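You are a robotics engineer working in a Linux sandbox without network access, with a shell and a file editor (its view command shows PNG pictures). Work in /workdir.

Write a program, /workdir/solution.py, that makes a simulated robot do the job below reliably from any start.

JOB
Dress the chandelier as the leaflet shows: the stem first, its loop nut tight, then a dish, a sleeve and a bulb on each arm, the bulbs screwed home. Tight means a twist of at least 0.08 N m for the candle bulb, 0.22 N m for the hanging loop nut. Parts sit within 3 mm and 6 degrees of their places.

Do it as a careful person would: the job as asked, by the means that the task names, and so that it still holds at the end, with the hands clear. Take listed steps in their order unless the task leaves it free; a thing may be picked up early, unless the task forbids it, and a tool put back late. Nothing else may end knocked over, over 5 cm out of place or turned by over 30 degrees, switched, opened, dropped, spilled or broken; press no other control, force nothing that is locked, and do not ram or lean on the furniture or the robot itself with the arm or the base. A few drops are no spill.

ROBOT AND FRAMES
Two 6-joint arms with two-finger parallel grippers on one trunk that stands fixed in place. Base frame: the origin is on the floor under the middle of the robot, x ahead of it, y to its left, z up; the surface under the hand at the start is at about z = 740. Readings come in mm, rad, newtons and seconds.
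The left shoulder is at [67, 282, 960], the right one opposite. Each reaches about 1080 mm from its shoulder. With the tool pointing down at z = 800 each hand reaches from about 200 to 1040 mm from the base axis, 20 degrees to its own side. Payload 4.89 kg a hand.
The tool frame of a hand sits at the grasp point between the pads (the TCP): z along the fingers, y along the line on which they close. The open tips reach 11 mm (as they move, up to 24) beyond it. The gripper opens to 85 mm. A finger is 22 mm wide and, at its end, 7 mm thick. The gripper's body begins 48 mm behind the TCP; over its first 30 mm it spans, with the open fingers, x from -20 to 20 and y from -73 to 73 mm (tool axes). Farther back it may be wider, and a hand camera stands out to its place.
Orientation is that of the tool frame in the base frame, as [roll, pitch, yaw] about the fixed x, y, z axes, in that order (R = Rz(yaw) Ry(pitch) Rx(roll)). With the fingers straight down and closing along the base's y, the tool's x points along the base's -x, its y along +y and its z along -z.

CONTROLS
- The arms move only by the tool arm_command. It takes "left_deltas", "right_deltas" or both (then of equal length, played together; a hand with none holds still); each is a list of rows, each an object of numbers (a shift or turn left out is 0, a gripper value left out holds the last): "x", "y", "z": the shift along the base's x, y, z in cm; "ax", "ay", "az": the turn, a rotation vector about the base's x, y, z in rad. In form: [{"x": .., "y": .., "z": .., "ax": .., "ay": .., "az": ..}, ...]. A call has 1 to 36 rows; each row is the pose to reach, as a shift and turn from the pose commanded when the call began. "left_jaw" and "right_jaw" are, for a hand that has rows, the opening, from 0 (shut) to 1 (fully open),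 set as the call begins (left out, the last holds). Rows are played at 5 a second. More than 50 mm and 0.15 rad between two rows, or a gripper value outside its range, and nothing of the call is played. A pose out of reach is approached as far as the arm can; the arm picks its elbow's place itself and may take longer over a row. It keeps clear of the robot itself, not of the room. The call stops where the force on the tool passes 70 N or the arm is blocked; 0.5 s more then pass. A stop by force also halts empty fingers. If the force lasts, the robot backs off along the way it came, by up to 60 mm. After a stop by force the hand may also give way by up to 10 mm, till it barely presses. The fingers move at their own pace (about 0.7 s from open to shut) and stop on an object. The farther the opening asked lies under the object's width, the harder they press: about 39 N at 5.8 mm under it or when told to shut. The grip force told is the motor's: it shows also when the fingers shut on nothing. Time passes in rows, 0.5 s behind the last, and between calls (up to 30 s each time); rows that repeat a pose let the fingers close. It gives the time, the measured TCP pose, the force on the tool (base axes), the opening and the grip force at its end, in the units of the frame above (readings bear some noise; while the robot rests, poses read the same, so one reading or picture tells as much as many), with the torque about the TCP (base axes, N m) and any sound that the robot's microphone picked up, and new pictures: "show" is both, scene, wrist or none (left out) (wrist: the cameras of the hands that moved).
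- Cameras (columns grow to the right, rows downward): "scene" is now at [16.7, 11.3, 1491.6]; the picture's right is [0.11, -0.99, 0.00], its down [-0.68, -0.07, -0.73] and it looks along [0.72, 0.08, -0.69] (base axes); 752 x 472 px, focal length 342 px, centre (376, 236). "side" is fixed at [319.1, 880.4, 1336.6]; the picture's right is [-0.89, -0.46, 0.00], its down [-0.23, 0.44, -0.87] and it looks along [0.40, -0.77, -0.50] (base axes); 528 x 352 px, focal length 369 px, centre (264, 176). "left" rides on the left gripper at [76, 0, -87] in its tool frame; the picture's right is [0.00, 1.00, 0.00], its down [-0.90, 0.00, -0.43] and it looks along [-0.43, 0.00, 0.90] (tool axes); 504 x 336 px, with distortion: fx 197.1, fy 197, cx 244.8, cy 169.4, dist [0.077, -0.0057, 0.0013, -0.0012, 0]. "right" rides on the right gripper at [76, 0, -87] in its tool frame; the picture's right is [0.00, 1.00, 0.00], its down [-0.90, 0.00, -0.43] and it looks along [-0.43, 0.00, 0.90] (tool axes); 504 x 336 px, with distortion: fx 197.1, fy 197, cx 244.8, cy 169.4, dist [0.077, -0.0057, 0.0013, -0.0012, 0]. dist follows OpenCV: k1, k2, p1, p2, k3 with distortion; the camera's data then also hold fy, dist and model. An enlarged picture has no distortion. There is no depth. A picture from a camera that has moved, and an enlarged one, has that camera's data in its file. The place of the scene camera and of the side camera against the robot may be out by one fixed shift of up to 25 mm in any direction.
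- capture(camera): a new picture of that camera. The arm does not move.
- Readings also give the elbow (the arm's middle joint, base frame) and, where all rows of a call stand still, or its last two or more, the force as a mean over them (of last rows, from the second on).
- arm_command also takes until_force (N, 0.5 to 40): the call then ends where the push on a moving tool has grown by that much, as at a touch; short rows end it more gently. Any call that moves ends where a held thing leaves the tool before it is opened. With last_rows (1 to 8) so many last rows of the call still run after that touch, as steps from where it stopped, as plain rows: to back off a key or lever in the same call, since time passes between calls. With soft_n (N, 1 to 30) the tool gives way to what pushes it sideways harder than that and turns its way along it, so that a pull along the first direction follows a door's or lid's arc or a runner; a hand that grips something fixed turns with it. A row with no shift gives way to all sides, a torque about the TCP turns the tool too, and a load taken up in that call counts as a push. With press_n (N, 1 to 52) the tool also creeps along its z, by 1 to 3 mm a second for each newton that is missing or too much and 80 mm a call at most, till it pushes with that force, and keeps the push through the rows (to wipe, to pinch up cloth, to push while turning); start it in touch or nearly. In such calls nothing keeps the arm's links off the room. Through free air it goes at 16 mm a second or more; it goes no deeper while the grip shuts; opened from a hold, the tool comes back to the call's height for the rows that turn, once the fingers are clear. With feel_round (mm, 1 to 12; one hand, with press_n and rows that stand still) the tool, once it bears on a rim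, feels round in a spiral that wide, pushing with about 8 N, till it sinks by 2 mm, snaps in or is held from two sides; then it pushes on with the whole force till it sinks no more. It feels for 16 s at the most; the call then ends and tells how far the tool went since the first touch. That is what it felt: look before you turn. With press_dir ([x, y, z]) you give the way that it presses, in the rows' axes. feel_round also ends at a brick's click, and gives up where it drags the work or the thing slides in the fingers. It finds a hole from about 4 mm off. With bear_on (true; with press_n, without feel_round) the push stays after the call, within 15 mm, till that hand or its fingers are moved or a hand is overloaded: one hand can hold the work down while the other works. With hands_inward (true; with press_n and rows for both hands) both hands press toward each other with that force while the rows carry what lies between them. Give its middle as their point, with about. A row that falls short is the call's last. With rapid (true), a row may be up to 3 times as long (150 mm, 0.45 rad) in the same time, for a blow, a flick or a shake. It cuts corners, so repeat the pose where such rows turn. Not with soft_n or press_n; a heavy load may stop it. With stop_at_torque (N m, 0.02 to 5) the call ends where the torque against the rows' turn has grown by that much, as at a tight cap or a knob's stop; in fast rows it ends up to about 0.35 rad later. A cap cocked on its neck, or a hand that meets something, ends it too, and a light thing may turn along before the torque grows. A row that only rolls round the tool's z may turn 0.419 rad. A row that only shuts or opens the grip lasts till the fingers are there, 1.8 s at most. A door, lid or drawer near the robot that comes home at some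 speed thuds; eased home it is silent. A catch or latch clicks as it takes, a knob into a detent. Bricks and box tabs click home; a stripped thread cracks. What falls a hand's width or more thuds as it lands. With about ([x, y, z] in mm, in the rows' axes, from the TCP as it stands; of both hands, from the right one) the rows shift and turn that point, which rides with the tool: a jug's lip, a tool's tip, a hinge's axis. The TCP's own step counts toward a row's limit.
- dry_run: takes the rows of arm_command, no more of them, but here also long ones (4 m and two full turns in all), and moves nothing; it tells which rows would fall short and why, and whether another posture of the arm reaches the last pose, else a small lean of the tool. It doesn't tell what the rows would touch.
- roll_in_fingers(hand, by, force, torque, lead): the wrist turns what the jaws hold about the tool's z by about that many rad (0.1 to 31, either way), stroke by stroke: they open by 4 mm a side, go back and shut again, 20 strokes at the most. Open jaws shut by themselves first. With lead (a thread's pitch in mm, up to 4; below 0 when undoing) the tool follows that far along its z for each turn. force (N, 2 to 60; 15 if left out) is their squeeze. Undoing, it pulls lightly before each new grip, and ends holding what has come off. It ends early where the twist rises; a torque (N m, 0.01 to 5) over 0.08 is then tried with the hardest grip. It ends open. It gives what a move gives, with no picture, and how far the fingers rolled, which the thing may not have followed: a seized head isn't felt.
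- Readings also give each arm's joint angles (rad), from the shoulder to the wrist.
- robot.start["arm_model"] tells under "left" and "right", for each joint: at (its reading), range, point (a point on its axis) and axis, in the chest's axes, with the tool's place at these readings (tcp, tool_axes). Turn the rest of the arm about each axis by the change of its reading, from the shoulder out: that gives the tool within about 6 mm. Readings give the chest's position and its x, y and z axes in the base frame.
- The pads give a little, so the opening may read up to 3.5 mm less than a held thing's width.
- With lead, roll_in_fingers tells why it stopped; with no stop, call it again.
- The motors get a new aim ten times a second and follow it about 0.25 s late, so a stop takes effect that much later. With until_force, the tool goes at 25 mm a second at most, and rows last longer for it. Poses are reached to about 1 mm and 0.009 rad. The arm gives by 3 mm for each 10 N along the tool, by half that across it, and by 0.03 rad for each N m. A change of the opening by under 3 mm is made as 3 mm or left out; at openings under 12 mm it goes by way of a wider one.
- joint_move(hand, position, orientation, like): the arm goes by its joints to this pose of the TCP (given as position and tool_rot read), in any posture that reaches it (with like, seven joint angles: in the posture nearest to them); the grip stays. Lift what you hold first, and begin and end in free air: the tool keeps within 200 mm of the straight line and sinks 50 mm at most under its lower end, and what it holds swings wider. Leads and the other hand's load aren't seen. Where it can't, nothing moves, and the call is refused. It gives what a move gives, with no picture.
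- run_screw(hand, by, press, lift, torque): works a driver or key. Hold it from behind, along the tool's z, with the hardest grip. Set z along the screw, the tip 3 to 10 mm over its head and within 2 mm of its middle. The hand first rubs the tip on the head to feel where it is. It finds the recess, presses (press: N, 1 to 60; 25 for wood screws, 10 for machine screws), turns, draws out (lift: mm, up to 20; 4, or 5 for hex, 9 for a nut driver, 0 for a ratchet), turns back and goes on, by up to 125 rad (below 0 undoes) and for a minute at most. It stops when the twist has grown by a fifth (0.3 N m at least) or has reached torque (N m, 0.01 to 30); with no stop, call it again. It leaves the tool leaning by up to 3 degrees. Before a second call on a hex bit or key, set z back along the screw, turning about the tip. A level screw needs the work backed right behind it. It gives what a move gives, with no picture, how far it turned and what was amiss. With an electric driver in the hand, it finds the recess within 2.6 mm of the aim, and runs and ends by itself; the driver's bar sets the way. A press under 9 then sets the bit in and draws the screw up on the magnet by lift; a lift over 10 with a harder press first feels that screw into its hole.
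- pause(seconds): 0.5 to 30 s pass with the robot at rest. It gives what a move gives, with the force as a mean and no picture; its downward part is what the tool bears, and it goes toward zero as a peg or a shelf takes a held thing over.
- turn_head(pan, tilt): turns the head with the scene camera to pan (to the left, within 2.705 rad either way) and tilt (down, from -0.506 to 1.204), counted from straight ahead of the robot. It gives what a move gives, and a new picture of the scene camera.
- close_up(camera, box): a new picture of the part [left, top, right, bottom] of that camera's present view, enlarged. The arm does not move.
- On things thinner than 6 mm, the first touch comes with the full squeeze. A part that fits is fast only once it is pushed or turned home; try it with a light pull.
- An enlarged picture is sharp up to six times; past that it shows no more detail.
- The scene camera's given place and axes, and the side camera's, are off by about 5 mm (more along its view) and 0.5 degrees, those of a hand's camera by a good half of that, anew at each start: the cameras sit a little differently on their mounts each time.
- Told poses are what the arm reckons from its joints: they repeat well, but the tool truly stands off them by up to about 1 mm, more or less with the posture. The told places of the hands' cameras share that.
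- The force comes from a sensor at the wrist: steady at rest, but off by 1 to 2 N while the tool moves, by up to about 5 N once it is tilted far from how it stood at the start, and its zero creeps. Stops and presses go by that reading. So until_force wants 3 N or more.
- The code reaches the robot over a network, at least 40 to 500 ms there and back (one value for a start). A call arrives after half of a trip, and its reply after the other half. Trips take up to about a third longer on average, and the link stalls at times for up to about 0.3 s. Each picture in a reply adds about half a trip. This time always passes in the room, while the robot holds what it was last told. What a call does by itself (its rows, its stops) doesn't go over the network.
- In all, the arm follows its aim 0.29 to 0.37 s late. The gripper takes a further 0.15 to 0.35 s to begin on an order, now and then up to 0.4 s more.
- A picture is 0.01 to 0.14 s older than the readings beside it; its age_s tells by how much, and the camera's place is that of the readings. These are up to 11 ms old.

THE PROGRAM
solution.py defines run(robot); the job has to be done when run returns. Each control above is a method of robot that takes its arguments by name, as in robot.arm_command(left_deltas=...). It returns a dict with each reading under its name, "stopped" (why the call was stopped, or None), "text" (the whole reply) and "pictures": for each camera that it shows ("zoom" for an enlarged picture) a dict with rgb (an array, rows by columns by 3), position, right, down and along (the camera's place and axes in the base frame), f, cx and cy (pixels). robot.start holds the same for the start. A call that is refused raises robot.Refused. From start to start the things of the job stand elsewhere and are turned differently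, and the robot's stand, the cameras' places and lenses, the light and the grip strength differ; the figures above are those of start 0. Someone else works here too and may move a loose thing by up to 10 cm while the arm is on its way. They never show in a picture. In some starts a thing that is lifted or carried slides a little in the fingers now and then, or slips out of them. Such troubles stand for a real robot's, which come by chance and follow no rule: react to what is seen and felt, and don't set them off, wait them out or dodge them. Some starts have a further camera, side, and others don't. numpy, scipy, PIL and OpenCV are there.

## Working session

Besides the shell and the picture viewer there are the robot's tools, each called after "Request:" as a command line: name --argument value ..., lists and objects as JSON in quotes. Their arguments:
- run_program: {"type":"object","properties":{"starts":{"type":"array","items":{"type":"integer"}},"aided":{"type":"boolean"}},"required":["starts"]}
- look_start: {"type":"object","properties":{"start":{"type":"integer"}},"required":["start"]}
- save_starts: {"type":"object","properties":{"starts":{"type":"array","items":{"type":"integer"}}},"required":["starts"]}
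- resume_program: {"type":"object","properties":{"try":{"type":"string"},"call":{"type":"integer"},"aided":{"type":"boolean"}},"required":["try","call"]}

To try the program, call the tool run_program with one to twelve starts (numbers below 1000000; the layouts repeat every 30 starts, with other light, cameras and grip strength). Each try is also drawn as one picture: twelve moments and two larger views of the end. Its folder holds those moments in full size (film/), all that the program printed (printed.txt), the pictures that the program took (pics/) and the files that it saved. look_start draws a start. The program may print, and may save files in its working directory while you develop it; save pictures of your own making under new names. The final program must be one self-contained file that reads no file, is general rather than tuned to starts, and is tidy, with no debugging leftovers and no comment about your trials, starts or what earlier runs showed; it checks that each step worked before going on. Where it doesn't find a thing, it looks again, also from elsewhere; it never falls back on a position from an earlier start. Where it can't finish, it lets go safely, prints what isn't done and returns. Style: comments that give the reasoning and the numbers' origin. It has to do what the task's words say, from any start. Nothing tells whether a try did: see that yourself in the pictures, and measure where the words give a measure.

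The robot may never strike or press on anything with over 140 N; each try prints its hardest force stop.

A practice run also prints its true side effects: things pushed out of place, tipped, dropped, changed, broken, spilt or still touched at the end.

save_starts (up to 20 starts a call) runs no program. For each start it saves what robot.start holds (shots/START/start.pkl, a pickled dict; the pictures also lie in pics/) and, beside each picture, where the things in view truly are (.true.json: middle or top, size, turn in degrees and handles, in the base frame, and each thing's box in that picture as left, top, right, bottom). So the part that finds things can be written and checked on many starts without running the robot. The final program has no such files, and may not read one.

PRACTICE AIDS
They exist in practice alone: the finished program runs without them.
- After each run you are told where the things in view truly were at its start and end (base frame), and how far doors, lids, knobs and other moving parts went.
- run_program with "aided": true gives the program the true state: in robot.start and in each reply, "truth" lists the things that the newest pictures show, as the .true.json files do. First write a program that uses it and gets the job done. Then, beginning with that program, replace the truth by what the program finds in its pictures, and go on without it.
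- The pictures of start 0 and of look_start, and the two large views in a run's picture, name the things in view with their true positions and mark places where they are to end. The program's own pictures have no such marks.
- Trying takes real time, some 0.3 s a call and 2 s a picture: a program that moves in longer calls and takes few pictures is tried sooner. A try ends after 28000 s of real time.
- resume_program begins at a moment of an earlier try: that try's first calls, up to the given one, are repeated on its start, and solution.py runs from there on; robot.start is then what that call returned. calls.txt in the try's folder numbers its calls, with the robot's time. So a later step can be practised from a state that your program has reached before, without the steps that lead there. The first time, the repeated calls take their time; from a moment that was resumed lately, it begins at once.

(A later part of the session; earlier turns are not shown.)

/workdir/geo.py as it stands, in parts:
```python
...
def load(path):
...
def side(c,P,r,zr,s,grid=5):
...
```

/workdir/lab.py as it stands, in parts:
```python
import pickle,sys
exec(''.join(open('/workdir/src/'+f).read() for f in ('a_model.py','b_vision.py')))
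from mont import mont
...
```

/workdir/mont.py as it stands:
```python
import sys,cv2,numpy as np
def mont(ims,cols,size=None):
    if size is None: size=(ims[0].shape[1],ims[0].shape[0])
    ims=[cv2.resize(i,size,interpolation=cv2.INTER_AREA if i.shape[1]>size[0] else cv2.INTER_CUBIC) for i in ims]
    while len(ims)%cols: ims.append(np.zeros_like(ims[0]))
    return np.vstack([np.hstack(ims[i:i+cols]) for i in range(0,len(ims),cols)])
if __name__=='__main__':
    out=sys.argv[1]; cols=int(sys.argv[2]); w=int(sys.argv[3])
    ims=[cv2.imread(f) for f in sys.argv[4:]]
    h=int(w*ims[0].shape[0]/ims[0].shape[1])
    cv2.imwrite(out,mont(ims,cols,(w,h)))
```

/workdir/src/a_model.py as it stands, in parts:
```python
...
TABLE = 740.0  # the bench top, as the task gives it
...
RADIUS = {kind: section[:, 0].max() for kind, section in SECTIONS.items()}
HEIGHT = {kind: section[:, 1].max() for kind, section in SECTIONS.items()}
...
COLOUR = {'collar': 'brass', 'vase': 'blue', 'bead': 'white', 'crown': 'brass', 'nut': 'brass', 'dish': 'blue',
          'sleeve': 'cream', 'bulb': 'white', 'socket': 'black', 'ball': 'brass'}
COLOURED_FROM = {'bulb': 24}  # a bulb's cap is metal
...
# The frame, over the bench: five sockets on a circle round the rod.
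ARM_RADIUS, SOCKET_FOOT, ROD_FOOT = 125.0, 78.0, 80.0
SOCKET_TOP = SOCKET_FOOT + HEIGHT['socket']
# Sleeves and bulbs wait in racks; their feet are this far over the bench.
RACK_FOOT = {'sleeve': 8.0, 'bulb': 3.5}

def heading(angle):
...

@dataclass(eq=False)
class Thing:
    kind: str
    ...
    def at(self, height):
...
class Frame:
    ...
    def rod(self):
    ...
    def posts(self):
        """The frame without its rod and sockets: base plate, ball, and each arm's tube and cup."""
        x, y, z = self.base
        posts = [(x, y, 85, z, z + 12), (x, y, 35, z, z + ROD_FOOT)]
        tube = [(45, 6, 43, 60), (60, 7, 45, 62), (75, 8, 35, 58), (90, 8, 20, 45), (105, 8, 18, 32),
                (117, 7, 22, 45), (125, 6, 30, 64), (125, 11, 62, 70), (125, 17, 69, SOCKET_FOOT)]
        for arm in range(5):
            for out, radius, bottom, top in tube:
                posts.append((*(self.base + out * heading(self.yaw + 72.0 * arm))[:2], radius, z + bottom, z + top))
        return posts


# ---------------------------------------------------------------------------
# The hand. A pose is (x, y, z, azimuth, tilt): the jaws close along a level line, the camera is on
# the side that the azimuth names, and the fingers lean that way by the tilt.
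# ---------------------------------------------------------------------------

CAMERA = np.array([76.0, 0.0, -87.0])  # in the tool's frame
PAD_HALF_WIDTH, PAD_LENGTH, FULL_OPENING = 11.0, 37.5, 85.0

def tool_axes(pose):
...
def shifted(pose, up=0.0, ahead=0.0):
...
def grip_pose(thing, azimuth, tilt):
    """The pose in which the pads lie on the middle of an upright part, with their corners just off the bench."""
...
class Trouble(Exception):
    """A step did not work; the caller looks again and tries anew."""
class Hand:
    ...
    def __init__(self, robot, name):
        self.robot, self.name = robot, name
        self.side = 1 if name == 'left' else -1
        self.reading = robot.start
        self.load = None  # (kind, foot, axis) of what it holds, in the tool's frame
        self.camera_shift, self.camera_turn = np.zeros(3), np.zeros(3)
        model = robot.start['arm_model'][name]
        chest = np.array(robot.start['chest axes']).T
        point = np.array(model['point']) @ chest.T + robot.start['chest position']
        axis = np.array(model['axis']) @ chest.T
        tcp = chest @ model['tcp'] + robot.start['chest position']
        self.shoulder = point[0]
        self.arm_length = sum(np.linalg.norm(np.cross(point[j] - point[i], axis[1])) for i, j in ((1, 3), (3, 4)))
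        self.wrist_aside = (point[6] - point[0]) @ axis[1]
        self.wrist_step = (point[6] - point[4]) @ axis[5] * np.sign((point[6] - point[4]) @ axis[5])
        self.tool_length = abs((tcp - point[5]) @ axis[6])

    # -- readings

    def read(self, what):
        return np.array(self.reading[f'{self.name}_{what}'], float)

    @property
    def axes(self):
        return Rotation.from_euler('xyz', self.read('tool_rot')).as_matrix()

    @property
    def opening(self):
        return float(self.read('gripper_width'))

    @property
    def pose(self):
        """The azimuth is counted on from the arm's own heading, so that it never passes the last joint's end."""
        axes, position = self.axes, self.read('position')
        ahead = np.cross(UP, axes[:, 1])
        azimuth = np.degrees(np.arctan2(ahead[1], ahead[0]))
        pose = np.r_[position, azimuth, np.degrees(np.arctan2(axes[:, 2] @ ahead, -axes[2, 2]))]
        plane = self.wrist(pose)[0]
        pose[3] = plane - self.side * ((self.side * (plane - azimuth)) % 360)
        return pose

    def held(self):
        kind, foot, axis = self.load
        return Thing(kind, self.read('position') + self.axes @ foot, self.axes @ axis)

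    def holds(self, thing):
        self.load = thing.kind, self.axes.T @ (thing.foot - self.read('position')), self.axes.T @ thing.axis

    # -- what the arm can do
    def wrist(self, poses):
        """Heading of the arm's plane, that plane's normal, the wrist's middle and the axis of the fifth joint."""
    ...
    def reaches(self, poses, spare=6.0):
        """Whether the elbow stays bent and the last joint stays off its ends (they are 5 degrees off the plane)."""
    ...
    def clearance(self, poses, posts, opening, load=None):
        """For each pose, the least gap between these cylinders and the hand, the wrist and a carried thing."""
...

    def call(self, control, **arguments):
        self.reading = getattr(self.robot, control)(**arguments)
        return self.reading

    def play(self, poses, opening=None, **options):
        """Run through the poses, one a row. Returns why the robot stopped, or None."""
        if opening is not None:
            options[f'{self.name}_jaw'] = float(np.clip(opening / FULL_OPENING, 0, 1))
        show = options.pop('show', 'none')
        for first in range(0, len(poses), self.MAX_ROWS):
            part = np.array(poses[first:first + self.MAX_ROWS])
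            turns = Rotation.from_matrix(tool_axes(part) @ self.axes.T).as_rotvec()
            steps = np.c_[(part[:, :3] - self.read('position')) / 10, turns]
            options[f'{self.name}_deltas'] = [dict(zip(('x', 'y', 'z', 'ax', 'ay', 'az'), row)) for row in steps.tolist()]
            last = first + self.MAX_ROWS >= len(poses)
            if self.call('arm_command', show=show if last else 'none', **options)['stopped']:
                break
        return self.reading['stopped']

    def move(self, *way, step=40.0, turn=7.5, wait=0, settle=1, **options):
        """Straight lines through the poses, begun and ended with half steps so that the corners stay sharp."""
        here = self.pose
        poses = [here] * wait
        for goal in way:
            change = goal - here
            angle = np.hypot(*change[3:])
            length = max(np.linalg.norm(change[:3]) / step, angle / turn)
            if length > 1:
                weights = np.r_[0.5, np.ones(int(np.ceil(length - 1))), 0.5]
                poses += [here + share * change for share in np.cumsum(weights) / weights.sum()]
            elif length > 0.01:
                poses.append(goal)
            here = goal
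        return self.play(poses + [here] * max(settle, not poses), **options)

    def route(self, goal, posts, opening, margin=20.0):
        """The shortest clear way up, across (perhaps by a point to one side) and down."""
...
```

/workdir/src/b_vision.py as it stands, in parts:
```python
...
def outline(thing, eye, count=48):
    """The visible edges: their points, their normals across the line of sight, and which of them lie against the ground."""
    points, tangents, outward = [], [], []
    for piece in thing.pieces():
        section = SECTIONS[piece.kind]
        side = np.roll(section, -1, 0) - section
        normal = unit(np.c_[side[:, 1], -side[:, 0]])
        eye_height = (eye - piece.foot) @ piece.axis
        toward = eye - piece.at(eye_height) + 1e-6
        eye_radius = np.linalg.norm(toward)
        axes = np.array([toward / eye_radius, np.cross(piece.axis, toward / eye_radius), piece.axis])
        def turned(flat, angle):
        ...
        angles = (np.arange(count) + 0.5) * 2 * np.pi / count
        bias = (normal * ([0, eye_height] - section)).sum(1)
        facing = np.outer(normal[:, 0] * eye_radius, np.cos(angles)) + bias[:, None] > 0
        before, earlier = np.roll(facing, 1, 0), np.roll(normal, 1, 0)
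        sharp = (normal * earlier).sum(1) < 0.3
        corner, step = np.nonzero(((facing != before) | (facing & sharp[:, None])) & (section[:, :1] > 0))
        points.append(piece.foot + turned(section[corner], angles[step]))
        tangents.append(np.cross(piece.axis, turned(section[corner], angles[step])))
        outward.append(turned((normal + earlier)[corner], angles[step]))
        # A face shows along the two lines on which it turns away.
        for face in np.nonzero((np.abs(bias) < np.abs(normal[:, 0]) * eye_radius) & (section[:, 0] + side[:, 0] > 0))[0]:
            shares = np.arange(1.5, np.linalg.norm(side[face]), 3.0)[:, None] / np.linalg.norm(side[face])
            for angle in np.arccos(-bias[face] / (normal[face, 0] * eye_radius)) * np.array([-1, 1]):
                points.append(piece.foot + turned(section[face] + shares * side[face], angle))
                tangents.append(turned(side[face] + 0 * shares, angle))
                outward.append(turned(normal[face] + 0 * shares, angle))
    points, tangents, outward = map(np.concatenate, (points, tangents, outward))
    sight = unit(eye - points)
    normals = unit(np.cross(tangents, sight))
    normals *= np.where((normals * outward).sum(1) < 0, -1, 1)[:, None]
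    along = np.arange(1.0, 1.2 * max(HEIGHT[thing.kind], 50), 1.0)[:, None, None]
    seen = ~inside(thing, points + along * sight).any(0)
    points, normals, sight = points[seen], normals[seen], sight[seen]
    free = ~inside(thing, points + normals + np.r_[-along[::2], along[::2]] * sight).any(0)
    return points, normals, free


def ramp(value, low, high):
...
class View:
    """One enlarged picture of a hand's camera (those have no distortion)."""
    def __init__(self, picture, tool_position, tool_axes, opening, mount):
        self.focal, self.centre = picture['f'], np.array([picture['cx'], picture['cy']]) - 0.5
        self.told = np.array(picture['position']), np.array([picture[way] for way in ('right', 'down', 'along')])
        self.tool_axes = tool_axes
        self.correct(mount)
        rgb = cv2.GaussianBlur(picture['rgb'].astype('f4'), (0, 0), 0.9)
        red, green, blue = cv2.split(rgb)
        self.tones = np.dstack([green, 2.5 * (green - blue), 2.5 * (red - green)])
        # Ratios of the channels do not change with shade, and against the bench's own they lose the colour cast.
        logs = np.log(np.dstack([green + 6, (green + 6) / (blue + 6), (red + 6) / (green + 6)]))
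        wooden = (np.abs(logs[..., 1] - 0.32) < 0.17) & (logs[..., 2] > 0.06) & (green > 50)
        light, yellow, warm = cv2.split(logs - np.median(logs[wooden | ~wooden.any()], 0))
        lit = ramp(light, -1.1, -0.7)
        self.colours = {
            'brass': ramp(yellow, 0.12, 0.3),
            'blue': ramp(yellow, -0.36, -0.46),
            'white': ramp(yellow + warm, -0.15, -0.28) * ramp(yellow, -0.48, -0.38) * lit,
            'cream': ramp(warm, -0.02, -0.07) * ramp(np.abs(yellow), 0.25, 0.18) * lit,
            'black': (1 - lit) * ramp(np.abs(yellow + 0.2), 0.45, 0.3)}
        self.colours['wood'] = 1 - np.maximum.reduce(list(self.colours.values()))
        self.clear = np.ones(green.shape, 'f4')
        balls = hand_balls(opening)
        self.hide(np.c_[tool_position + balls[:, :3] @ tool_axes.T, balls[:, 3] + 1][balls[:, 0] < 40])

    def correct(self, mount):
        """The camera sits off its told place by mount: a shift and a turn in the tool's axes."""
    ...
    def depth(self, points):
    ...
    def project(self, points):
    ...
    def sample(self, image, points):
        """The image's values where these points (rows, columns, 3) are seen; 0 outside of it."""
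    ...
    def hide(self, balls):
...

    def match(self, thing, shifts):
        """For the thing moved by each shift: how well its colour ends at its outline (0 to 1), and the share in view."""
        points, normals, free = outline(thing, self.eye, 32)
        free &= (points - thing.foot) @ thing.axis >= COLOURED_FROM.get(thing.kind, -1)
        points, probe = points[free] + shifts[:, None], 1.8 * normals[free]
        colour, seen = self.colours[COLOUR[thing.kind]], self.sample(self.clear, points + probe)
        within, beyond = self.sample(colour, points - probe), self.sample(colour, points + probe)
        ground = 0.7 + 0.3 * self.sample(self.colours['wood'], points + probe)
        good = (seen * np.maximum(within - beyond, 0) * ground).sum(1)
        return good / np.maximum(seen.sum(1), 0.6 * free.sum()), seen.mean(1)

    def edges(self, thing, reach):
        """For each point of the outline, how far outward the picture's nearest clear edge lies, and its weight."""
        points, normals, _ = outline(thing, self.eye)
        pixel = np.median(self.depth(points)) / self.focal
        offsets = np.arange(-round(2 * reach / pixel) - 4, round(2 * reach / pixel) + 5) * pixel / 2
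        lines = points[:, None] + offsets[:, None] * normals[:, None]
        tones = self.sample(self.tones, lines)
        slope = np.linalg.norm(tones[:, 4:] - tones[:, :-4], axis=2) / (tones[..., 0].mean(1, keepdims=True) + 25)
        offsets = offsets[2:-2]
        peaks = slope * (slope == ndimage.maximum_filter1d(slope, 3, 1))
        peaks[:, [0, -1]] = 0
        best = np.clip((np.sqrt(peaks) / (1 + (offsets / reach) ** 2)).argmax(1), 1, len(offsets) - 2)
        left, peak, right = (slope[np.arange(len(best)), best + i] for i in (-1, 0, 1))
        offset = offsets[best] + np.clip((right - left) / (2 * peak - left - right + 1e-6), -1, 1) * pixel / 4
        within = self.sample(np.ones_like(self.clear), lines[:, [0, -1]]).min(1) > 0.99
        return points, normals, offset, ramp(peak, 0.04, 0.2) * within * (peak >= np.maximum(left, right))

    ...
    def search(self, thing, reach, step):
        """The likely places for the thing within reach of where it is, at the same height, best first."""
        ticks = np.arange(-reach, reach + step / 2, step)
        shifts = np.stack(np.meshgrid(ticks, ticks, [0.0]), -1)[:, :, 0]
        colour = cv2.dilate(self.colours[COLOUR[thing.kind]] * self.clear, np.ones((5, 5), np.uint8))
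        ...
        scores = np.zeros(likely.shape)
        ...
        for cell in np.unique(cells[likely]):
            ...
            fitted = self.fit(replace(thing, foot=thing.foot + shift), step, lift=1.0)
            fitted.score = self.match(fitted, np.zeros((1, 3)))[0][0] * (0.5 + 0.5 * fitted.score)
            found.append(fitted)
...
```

View /workdir/v/a.png

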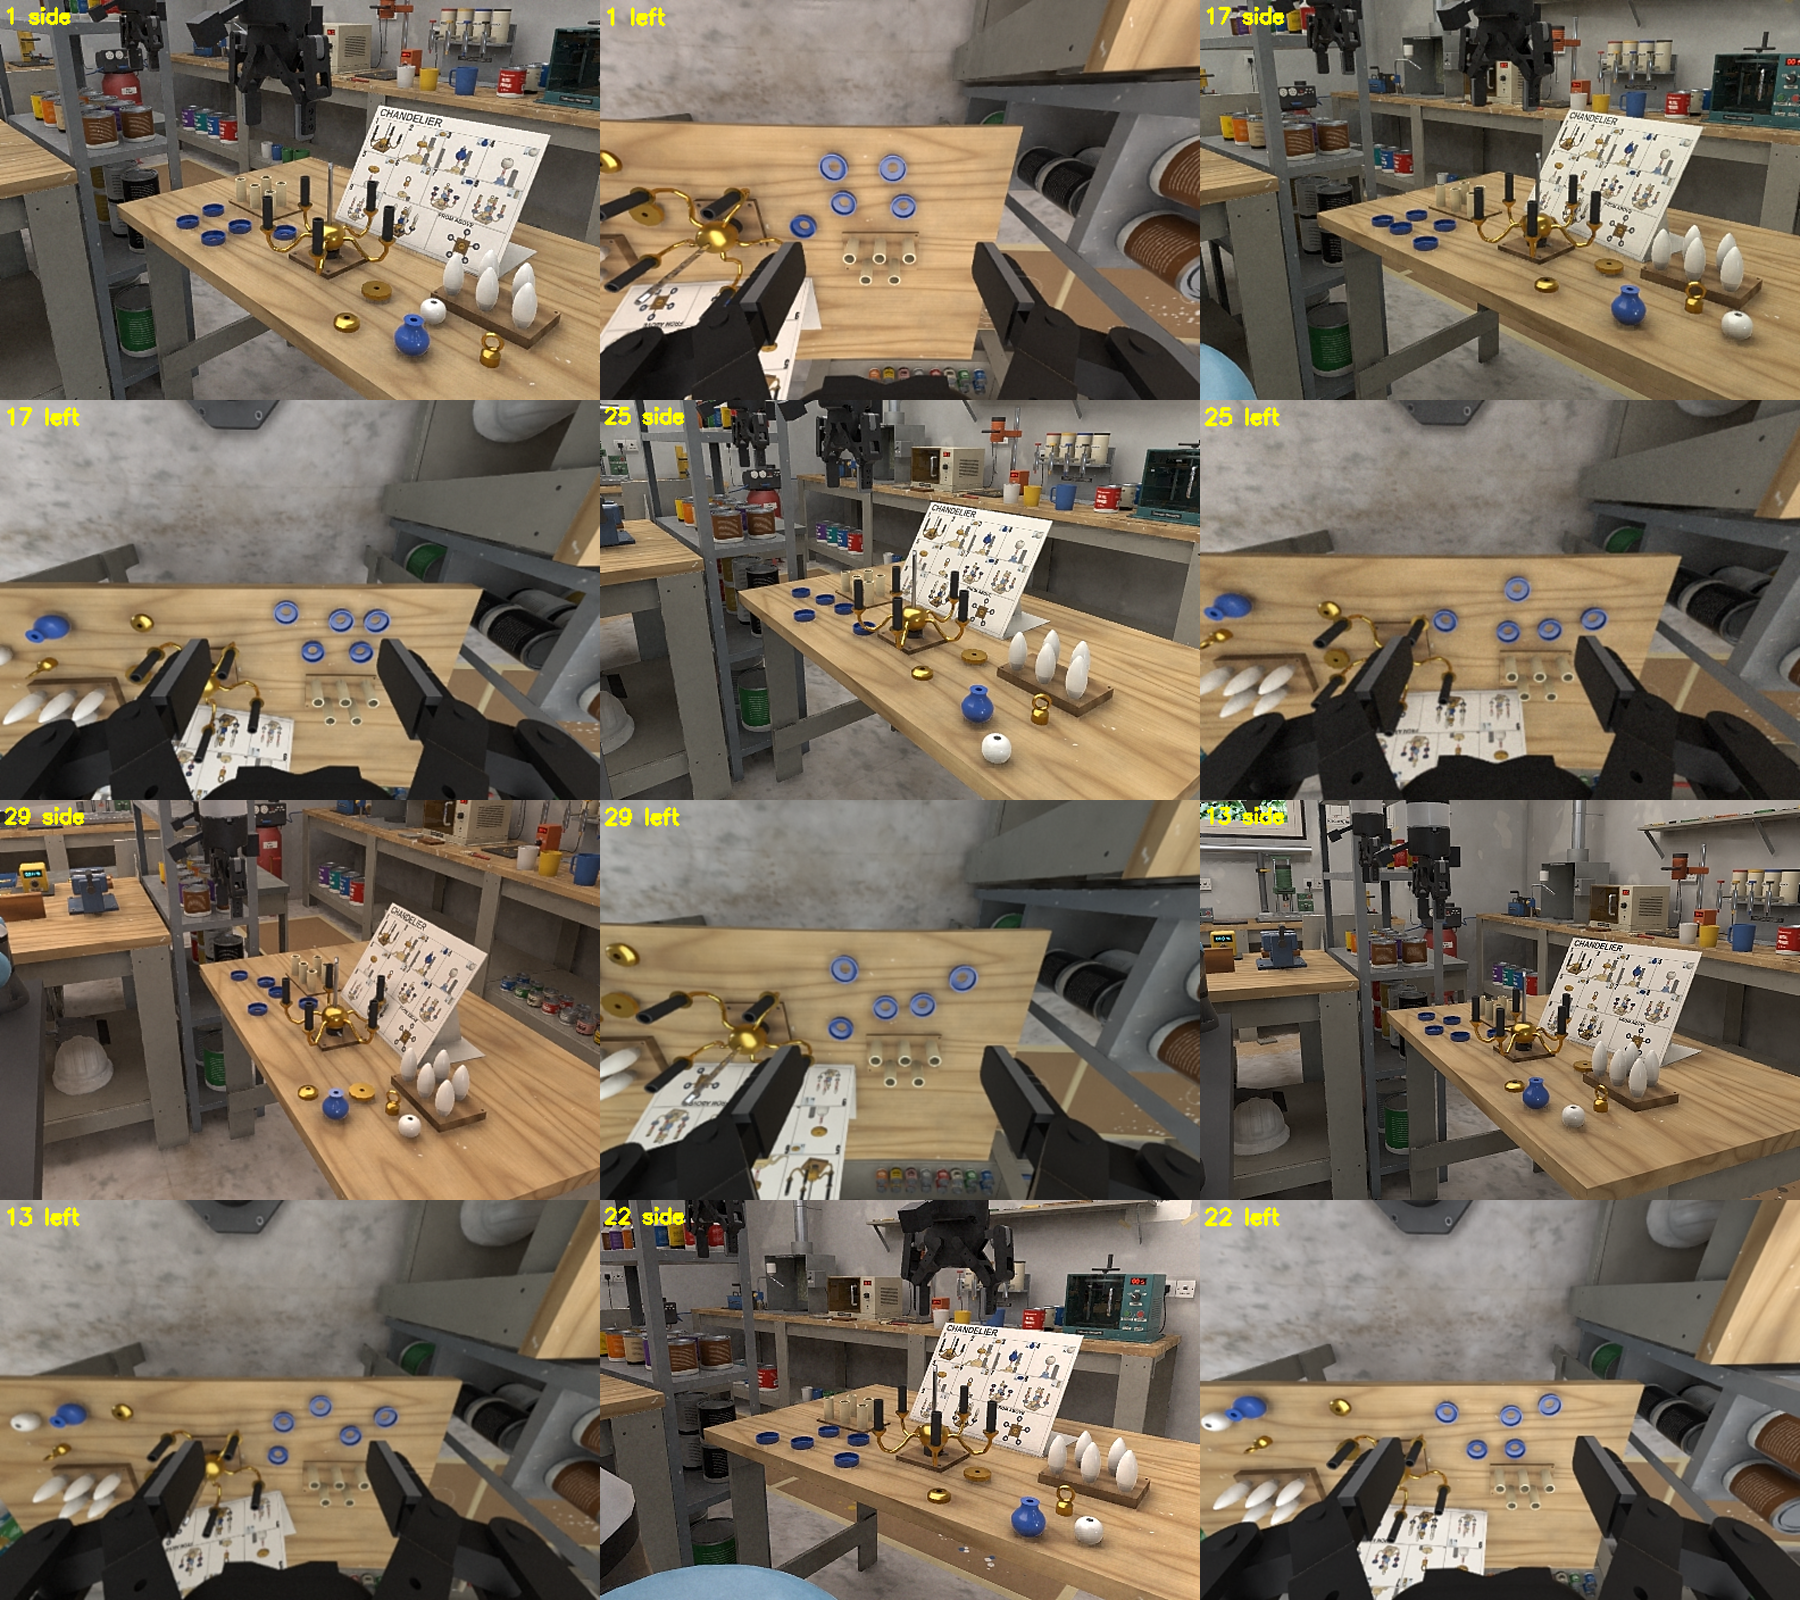

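```bash
cd /workdir && python3 - <<'E'
p='/workdir/src/a_model.py'; s=open(p).read()
def rep(a,b):
    global s
    assert s.count(a)==1,(a,s.count(a)); s=s.replace(a,b)
rep('''        """The frame without its rod and sockets: base plate, ball, and each arm's tube and cup."""
        x, y, z = self.base
        posts = [(x, y, 85, z, z + 12), (x, y, 35, z, z + ROD_FOOT)]
''','''        """The frame without its rod and sockets: the ball on its stand, and each arm's tube and cup."""
        x, y, z = self.base
        posts = [(x, y, 35, z, z + ROD_FOOT)]
''')
rep('''radius, z + bottom, z + top))
        return posts
''','''radius, z + bottom, z + top))
        return posts

    def surroundings(self):
        """The bench (set low, since the fingers work just over it), the frame's 120 mm plate and the leaflet's slope."""
        x, y, z = self.base
        corners = self.base + 50 * np.sqrt(2) * heading(self.yaw + np.arange(45, 360, 90.0))
        posts = [(x, y, 2000, z - 50, z - 12), *slab(corners, 10, z + 12)]
        # The leaflet may stand close behind the far arm, and leans back by 25 degrees or more.
        return posts + [(x + ARM_RADIUS + 25 + 0.47 * h + 1500, y, 1500, z + h, z + h + 30) for h in range(0, 330, 30)]
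''')
rep('''@dataclass
class Frame:''','''def slab(points, margin, top):
    """Cylinders along the rim of a board that reaches by the margin beyond these points."""
    middle, size, angle = cv2.minAreaRect(np.array(points, 'f4')[:, :2])
    corners = cv2.boxPoints((middle, tuple(np.array(size) + 2 * (margin - 10)), angle))
    rim = [np.linspace(a, b, int(np.linalg.norm(b - a) / 15) + 1, endpoint=False)
           for a, b in zip(corners, np.roll(corners, 1, 0))]
    return [(x, y, 11, TABLE, top) for x, y in np.concatenate(rim)]


@dataclass
class Frame:''')
rep('''        self.camera_shift, self.camera_turn = np.zeros(3), np.zeros(3)
''','''        self.mount = np.zeros(6)  # how its camera sits off the told place
        self.aim = self.position, self.axes  # rows count from the pose last commanded, which no reading tells
''')
rep('''    @property
    def axes(self):''','''    @property
    def position(self):
        return self.read('position')

    @property
    def axes(self):''')
rep('''        """The azimuth is counted on from the arm's own heading, so that it never passes the last joint's end."""
        axes, position = self.axes, self.read('position')
''','''        """The aim. Its azimuth is counted on from the arm's own heading, so as never to pass the last joint's end."""
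        position, axes = self.aim
''')
rep("return Thing(kind, self.read('position') + self.axes @ foot, self.axes @ axis)","return Thing(kind, self.position + self.axes @ foot, self.axes @ axis)")
rep("self.axes.T @ (thing.foot - self.read('position')), self.axes.T @ thing.axis\n","""self.axes.T @ (thing.foot - self.position), self.axes.T @ thing.axis

    def look(self, box):
        picture = self.robot.close_up(camera=self.name, box=[int(edge) for edge in box])['pictures']['zoom']
        return View(picture, self.position, self.axes, self.opening, self.mount)
""")
a=s.index("    def call(self, control"); b=s.index("    def move(self")
s=s[:a]+'''    def play(self, poses, opening=None, **options):
        """Run through the poses, one a row. Returns why the robot stopped, or None."""
        if opening is not None:
            options[f'{self.name}_jaw'] = float(np.clip(opening / FULL_OPENING, 0, 1))
        for first in range(0, len(poses), self.MAX_ROWS):
            part = np.array(poses[first:first + self.MAX_ROWS])
            turns = Rotation.from_matrix(tool_axes(part) @ self.aim[1].T).as_rotvec()
            steps = np.c_[(part[:, :3] - self.aim[0]) / 10, turns]
            options[f'{self.name}_deltas'] = [dict(zip(('x', 'y', 'z', 'ax', 'ay', 'az'), row)) for row in steps.tolist()]
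            self.reading = self.robot.arm_command(**options)
            if self.reading['stopped'] or 'press_n' in options:
                self.aim = self.position, self.axes
            else:
                # The arm rests up to a millimetre off its aim; only an offset that lasts is one of the aim itself.
                position, axes = part[-1, :3], tool_axes(part[-1])
                share = 0.25 * (np.linalg.norm(self.position - position) < 3)
                turn = Rotation.from_matrix(self.axes @ axes.T).as_rotvec()
                self.aim = position + share * (self.position - position), Rotation.from_rotvec(share * turn).as_matrix() @ axes
            if self.reading['stopped']:
                break
        return self.reading['stopped']

'''+s[b:]
open(p,'w').write(s)

p='/workdir/src/b_vision.py'; s=open(p).read()
rep('''    """The visible edges: their points, their normals across the line of sight, and which of them lie against the ground."""
    points, tangents, outward = [], [], []''','''    """Points on the visible edges, their normals across the line of sight, and the mm of silhouette that each stands for."""
    points, tangents, outward, lengths = [], [], [], []''')
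rep('''        outward.append(turned((normal + earlier)[corner], angles[step]))
''','''        outward.append(turned((normal + earlier)[corner], angles[step]))
        lengths.append(section[corner, 0] * 2 * np.pi / count)
''')
rep('''                outward.append(turned(normal[face] + 0 * shares, angle))
    points, tangents, outward = map(np.concatenate, (points, tangents, outward))''','''                outward.append(turned(normal[face] + 0 * shares, angle))
                lengths.append(np.full(len(shares), 3.0))
    points, tangents, outward, lengths = map(np.concatenate, (points, tangents, outward, lengths))''')
rep("    return points, normals, free\n","    return points, normals, lengths[seen] * free\n")
a=s.index("    def match(self"); b=s.index("    def edges(self")
s=s[:a]+'''    def match(self, thing, shifts=np.zeros((1, 3))):
        """For the thing moved by each shift: how well its colour ends at its outline (0 to 1), and the share in view."""
        points, normals, lengths = outline(thing, self.eye, 32)
        lengths *= (points - thing.foot) @ thing.axis >= COLOURED_FROM.get(thing.kind, -1)
        used = lengths > 0
        points, probe, weights = points[used] + shifts[:, None], 1.8 * normals[used], lengths[used] / lengths.sum()
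        colour, seen = self.colours[COLOUR[thing.kind]], weights * self.sample(self.clear, points + probe)
        within, beyond = self.sample(colour, points - probe), self.sample(colour, points + probe)
        ground = 0.7 + 0.3 * self.sample(self.colours['wood'], points + probe)
        good = (seen * ramp(within - beyond, 0.05, 0.6) * ground).sum(1)
        return good / np.maximum(seen.sum(1), 0.6), seen.sum(1)

'''+s[b:]
rep("fitted.score = self.match(fitted, np.zeros((1, 3)))[0][0] * (0.5 + 0.5 * fitted.score)","fitted.score = self.match(fitted)[0][0] * (0.5 + 0.5 * fitted.score)")
rep("'cream': ramp(warm, -0.02, -0.07)","'cream': ramp(warm, 0.01, -0.09)")
open(p,'w').write(s)
E
cat > src/c_bench.py <<'E'


# ---------------------------------------------------------------------------
# What is known of the bench, and the looks that keep it up to date.
# ---------------------------------------------------------------------------

PARTS = {'collar': 1, 'vase': 1, 'bead': 1, 'crown': 1, 'nut': 1, 'dish': 5, 'sleeve': 5, 'bulb': 5}
# Parts of a hand camera's picture: what lies ahead of the fingers, round them, and between their tips.
AHEAD, ROUND, TIPS = (77, 0, 413, 224), (77, 70, 413, 294), (140, 135, 350, 275)
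# Where a hand (here the left one) looks from. At the first it is also out of the other's way.
LOOKOUTS = [(640, 400, 1060, -10, 30), (680, 170, 1080, -25, 30), (800, 420, 1040, -20, 40), (600, 300, 1000, -75, 35),
            (640, 520, 1060, -15, 40)]


class Bench:
    def __init__(self, robot):
        self.hands = [Hand(robot, 'left'), Hand(robot, 'right')]
        self.frame = None
        self.loose, self.fitted, self.racks = [], [], {}

    def posts(self, but=None, coloured=False):
        """Cylinders round all that is known, or only round what could be taken for a loose part."""
        if not self.frame:
            return np.zeros((0, 5))
        things = [self.frame.rod(), *map(self.frame.socket, range(5)), *self.fitted] + ([] if coloured else self.loose)
        posts = self.frame.posts() + [post for thing in things if thing is not but for post in thing.posts()]
        if not coloured:
            posts += self.frame.surroundings()
            posts += [post for kind, seats in self.racks.items() for post in slab(seats, 25, TABLE + RACK_TOP[kind])]
        return np.array(posts)

    def lookout(self, hand, number=0):
        return np.array(LOOKOUTS[number], float) * [1, hand.side, 1, hand.side, 1]

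    def go(self, hand, goal, opening=None, **options):
        """Move through free air; the other hand first goes to wait on its own side."""
        other = self.hands[hand is self.hands[0]]
        if np.linalg.norm(other.pose - self.lookout(other)) > 10:
            other.move(*other.route(self.lookout(other), self.posts(), other.opening))
        way = hand.route(goal, self.posts(), max(hand.opening, opening or 0))
        stopped = hand.move(*way, opening=opening, **options)
        if stopped or np.linalg.norm(hand.position - goal[:3]) > 4:
            raise Trouble(f'the {hand.name} hand did not get to its place: {stopped}')

    def survey(self, hand, number):
        self.go(hand, self.lookout(hand, number), FULL_OPENING)
        return hand.look(AHEAD)

    def find_frame(self):
        """Look from one place after another till the ball shows with sockets round it."""
        views = []
        for number, hand in itertools.product(range(len(LOOKOUTS)), self.hands):
            views.append(self.survey(hand, number))
            if len(views) < 3:
                continue
            best = 1.5, None  # three sockets' worth
            for view in views[-3:]:
                for ball in view.search(Thing('ball', np.r_[view.eye[:2], TABLE + BALL_FOOT]), 500, 4.0)[:3]:
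                    for yaw in np.arange(-36, 36, 1.5):
                        frame = Frame(np.r_[ball.foot[:2], TABLE], yaw)
                        score = sum(view.match(frame.socket(arm))[0][0] for arm in range(5))
                        best = max(best, (score, frame), key=lambda option: option[0])
            if best[1]:
                self.frame = best[1]
                return views
        raise Trouble('the chandelier frame was not found')

    def calibrate(self):
        """See the sockets from several sides: that gives the frame's place and how each camera sits on its hand."""
        sightings, views = [], []
        for index, hand in enumerate(self.hands):
            for azimuth in (30, 65, 100):
                pose = shifted(np.r_[self.frame.rod().at(HEIGHT['rod']), -hand.side * azimuth, 35], 55, -70)
                self.go(hand, pose, FULL_OPENING)
                views.append((hand, view := hand.look((56, 30, 434, 282))))
                for arm in range(5):
                    for socket in view.search(self.frame.socket(arm), 12, 2.0)[:1]:
                        if socket.score > 0.4 and view.match(socket)[1][0] > 0.8:
                            ends = np.array([socket.at(HEIGHT['socket'])])
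                            sightings.append((index, view, arm, view.project(ends)))
        if min(sum(index == own for index, *_ in sightings) for own in (0, 1)) < 6:
            raise Trouble('too few sockets were seen to measure the frame')

        def misses(values):
            frame, mounts = Frame(np.r_[values[:2], TABLE], values[2]), values[3:].reshape(2, 6)
            # A camera sits about 3 mm and 0.3 degrees off; a sighting is good to about half a millimetre.
            errors = list((mounts / np.repeat([3.0, 0.005], 3)).ravel())
            for index, view, arm, pixel in sightings:
                view.correct(mounts[index])
                top = frame.socket(arm).at(HEIGHT['socket'])
                errors += list((view.project(top) - pixel[0]) * view.depth(top) / view.focal / 0.5)
            return errors

        result = optimize.least_squares(misses, np.r_[self.frame.base[:2], self.frame.yaw, np.zeros(12)], x_scale='jac', loss='soft_l1')
        self.frame = Frame(np.r_[result.x[:2], TABLE], result.x[2])
        for hand, mount in zip(self.hands, result.x[3:].reshape(2, 6)):
            hand.mount = mount
        log('calib', self.frame, [hand.mount * [1, 1, 1, 57, 57, 57] for hand in self.hands], len(sightings), 'rms', np.std(result.fun[12:]) * .5)
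        return views

    def note(self, view, middle, reach):
        """Bring the list of loose parts up to date with what this view shows within reach of a point."""
        view.hide(np.array([(x, y, z, radius + 2) for x, y, radius, bottom, top in self.posts(coloured=True)
                            for z in np.linspace(bottom, top, int((top - bottom) / 8) + 1)]))
        found = []
        for kind, count in PARTS.items():
            if count > sum(thing.kind == kind for thing in self.fitted):
                foot = np.r_[middle[:2], TABLE + RACK_FOOT.get(kind, 0)]
                for loop in np.arange(0, 180 if kind == 'nut' else 1, 30.0):
                    found += view.search(Thing(kind, foot, loop=loop), reach, 3.0)
        found = [thing for thing in found if thing.score > 0.4]
        for thing in self.loose:
            if np.abs(thing.foot - middle)[:2].max() < reach - 10:
                score, seen = np.ravel(view.match(thing))
                # What this view shows well is judged by it alone.
                thing.score *= 0.0 if seen > 0.85 and score < 0.15 else 0.6 if seen > 0.85 else 1.0
        known, self.loose = self.loose + found, []
        for thing in sorted(known, key=lambda thing: -thing.score):
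            room = PARTS[thing.kind] - sum(other.kind == thing.kind for other in self.loose + self.fitted)
            apart = all(np.linalg.norm((thing.foot - other.foot)[:2]) > 0.8 * (RADIUS[thing.kind] + RADIUS[other.kind])
                        for other in self.loose)
            if thing.score > 0 and room and apart:
                self.loose.append(thing)
        for kind in RACK_FOOT:
            seats = [thing.foot for thing in self.loose if thing.kind == kind]
            if len(seats) >= max(3, len(self.racks.get(kind, ()))):
                self.racks[kind] = seats
        return found
E
python3 - <<'E'
p='/workdir/src/a_model.py'; s=open(p).read()
s=s.replace("RACK_FOOT = {'sleeve': 8.0, 'bulb': 3.5}","RACK_FOOT, RACK_TOP = {'sleeve': 8.0, 'bulb': 3.5}, {'sleeve': 8.0, 'bulb': 25.0}")
s=s.replace("ARM_RADIUS, SOCKET_FOOT, ROD_FOOT = 125.0, 78.0, 80.0","ARM_RADIUS, SOCKET_FOOT, ROD_FOOT, BALL_FOOT = 125.0, 78.0, 80.0, 36.0")
open(p,'w').write(s)
E
cat > src/devlog.py <<'E'


import pickle, time, os, copy
np.set_printoptions(precision=1, suppress=True, linewidth=250)
DATA=[]; ROBOT=[]; TRUTH={}
def fmt(a):
    if isinstance(a,Thing): return '%s%s s%.2f%s%s'%(a.kind,a.foot,a.score,'' if a.axis[2]>.9999 else ' ax%s'%np.degrees(a.axis[:2]),' loop%d'%a.loop if a.kind=='nut' else '')
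    if isinstance(a,(float,np.floating)): return '%.2f'%a
    if isinstance(a,(list,tuple)): return '['+', '.join(map(fmt,a))+']'
    return str(a)
NOW=[0]
def log(*a): print('%d'%NOW[0],*map(fmt,a))
class Spy:
    def __init__(s,r): s.r=r; s.start=r.start; s.Refused=r.Refused; s.n=0
    def __getattr__(s,name):
        def f(**k):
            out=getattr(s.r,name)(**k); s.n+=1; s.last=out; NOW[0]=out.get('t',NOW[0])
            for key in ('sound','sounds','heard'):
                if out.get(key): log('SOUND',out[key])
            return out
        return f
def _look(self,box):
    out=self.robot.close_up(camera=self.name,box=[int(e) for e in box]); p=out['pictures']['zoom']
    v=View(p,self.position,self.axes,self.opening,self.mount)
    q=dict(p); q['rgb']=cv2.imencode('.png',p['rgb'])[1]
    import inspect
    d=dict(tag=inspect.stack()[1].function,hand=self.name,pics=[q],pose=np.r_[self.position,self.pose[3:]],axes=self.axes,opening=self.opening,mount=self.mount.copy(),truth=out.get('truth'),t=NOW[0],call=self.robot.n,load=self.load)
    v.number=len(DATA); DATA.append(0); v.truth=out.get('truth')
    with open('views.pkl','ab') as f: pickle.dump(d,f)
    return v
Hand.look=_look
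E
cat > src/dev2.py <<'E'
def run(robot):
    robot=Spy(robot); b=Bench(robot)
    for h in b.hands: h.move(b.lookout(h))
    views=b.find_frame(); log(b.frame,len(views))
    cv=b.calibrate()
    for v,h in zip(views,itertools.cycle(b.hands)): v.correct(h.mount); b.note(v,v.eye,500)
    log(b.loose)
    h=b.hands[1]
    for n in (1,2,3): v=b.survey(h,n)
    h=b.hands[0]
    for n in (2,3,4): v=b.survey(h,n)
    for kind in PARTS:
        for t in [t for t in b.loose if t.kind==kind][:1]:
            h=b.hands[int(t.foot[1]<b.frame.base[1])]; w=2*RADIUS[kind]+16
            c=np.array([shifted(grip_pose(t,-h.side*a,35),75) for a in range(0,110,10)]); c=c[h.reaches(c)]
            g=c[np.argmax(np.minimum(h.clearance(c,b.posts(),w),20)-.01*np.arange(len(c)))]
            try: b.go(h,g,w)
            except Trouble as e: log(e,g,h.position,h.reading['text'][:600]); continue
            h.look(ROUND)
E
cat > build.sh <<'E'
#!/bin/sh
cd /workdir/src; cat a_model.py b_vision.py c_bench.py $(ls d_*.py 2>/dev/null) devlog.py "$@" > ../solution.py; python3 -m py_compile ../solution.py
E
chmod +x build.sh; ./build.sh dev2.py; sed -i "s/('a_model.py','b_vision.py')/('a_model.py','b_vision.py','c_bench.py')/" lab.py; cat >> lab.py <<'E'
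import glob
def views(run):
    f=open(glob.glob('/workdir/runs/%s/views.pkl'%run)[0],'rb'); out=[]
    while True:
        try: out.append(pickle.load(f))
        except EOFError: return out
def log(*a): print(*a)
E
python3 - <<'E'
exec(open('/workdir/lab.py').read())
class R: start=pickle.load(open('/workdir/shots/1/start.pkl','rb'))
b=Bench(R); b.frame=Frame(np.array([840,30,740.]),0)
for h in b.hands:
    print(h.pose,[ (h.reaches(b.lookout(h,n)),h.wrist(b.lookout(h,n))[0].round()) for n in range(5)])
    for az in (30,65,100): 
        p=shifted(np.r_[b.frame.rod().at(133),-h.side*az,35],55,-70); print(h.reaches(p),h.clearance(p[None],b.posts(),85))
print(len(b.posts()))
E
```

```text
[ 637.7   380.2  1124.1  -180.03    0.  ] [(np.True_, np.float64(17.0)), (np.True_, np.float64(-7.0)), (np.True_, np.float64(18.0)), (np.True_, np.float64(17.0)), (np.True_, np.float64(35.0))]Traceback (most recent call last):
  File "<stdin>", line 7, in <module>
  File "<string>", line 595, in posts
  File "<string>", line 126, in surroundings
  File "<string>", line 93, in slab
cv2.error: OpenCV(4.12.0) /io/opencv/modules/imgproc/src/convhull.cpp:143: error: (-215:Assertion failed) total >= 0 && (depth == CV_32F || depth == CV_32S) in function 'convexHull'
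```

```bash
cd /workdir && sed -i "s/cv2.minAreaRect(np.array(points, 'f4')\[:, :2\])/cv2.minAreaRect(np.array([point[:2] for point in points], 'f4'))/" src/a_model.py && ./build.sh dev2.py && python3 - <<'E'
exec(open('/workdir/lab.py').read())
class R: start=pickle.load(open('/workdir/shots/1/start.pkl','rb'))
b=Bench(R); b.frame=Frame(np.array([840,30,740.]),0)
for h in b.hands:
    print(h.pose,[ (bool(h.reaches(b.lookout(h,n))),int(h.wrist(b.lookout(h,n))[0].round())) for n in range(5)])
    for az in (30,65,100): 
        p=shifted(np.r_[b.frame.rod().at(133),-h.side*az,35],55,-70); print(h.reaches(p),h.clearance(p[None],b.posts(),85))
print(len(b.posts()))
E
```

```text
[ 637.7   380.2  1124.1  -180.03    0.  ] [(True, 17), (True, -7), (True, 18), (True, 17), (True, 35)]
True [85.28]
True [85.28]
True [85.28]
[ 520.2  -207.8  1117.1   179.91   -0.  ] [(True, -17), (True, 7), (True, -18), (True, -17), (True, -35)]
True [85.28]
True [85.28]
True [85.28]
92
```

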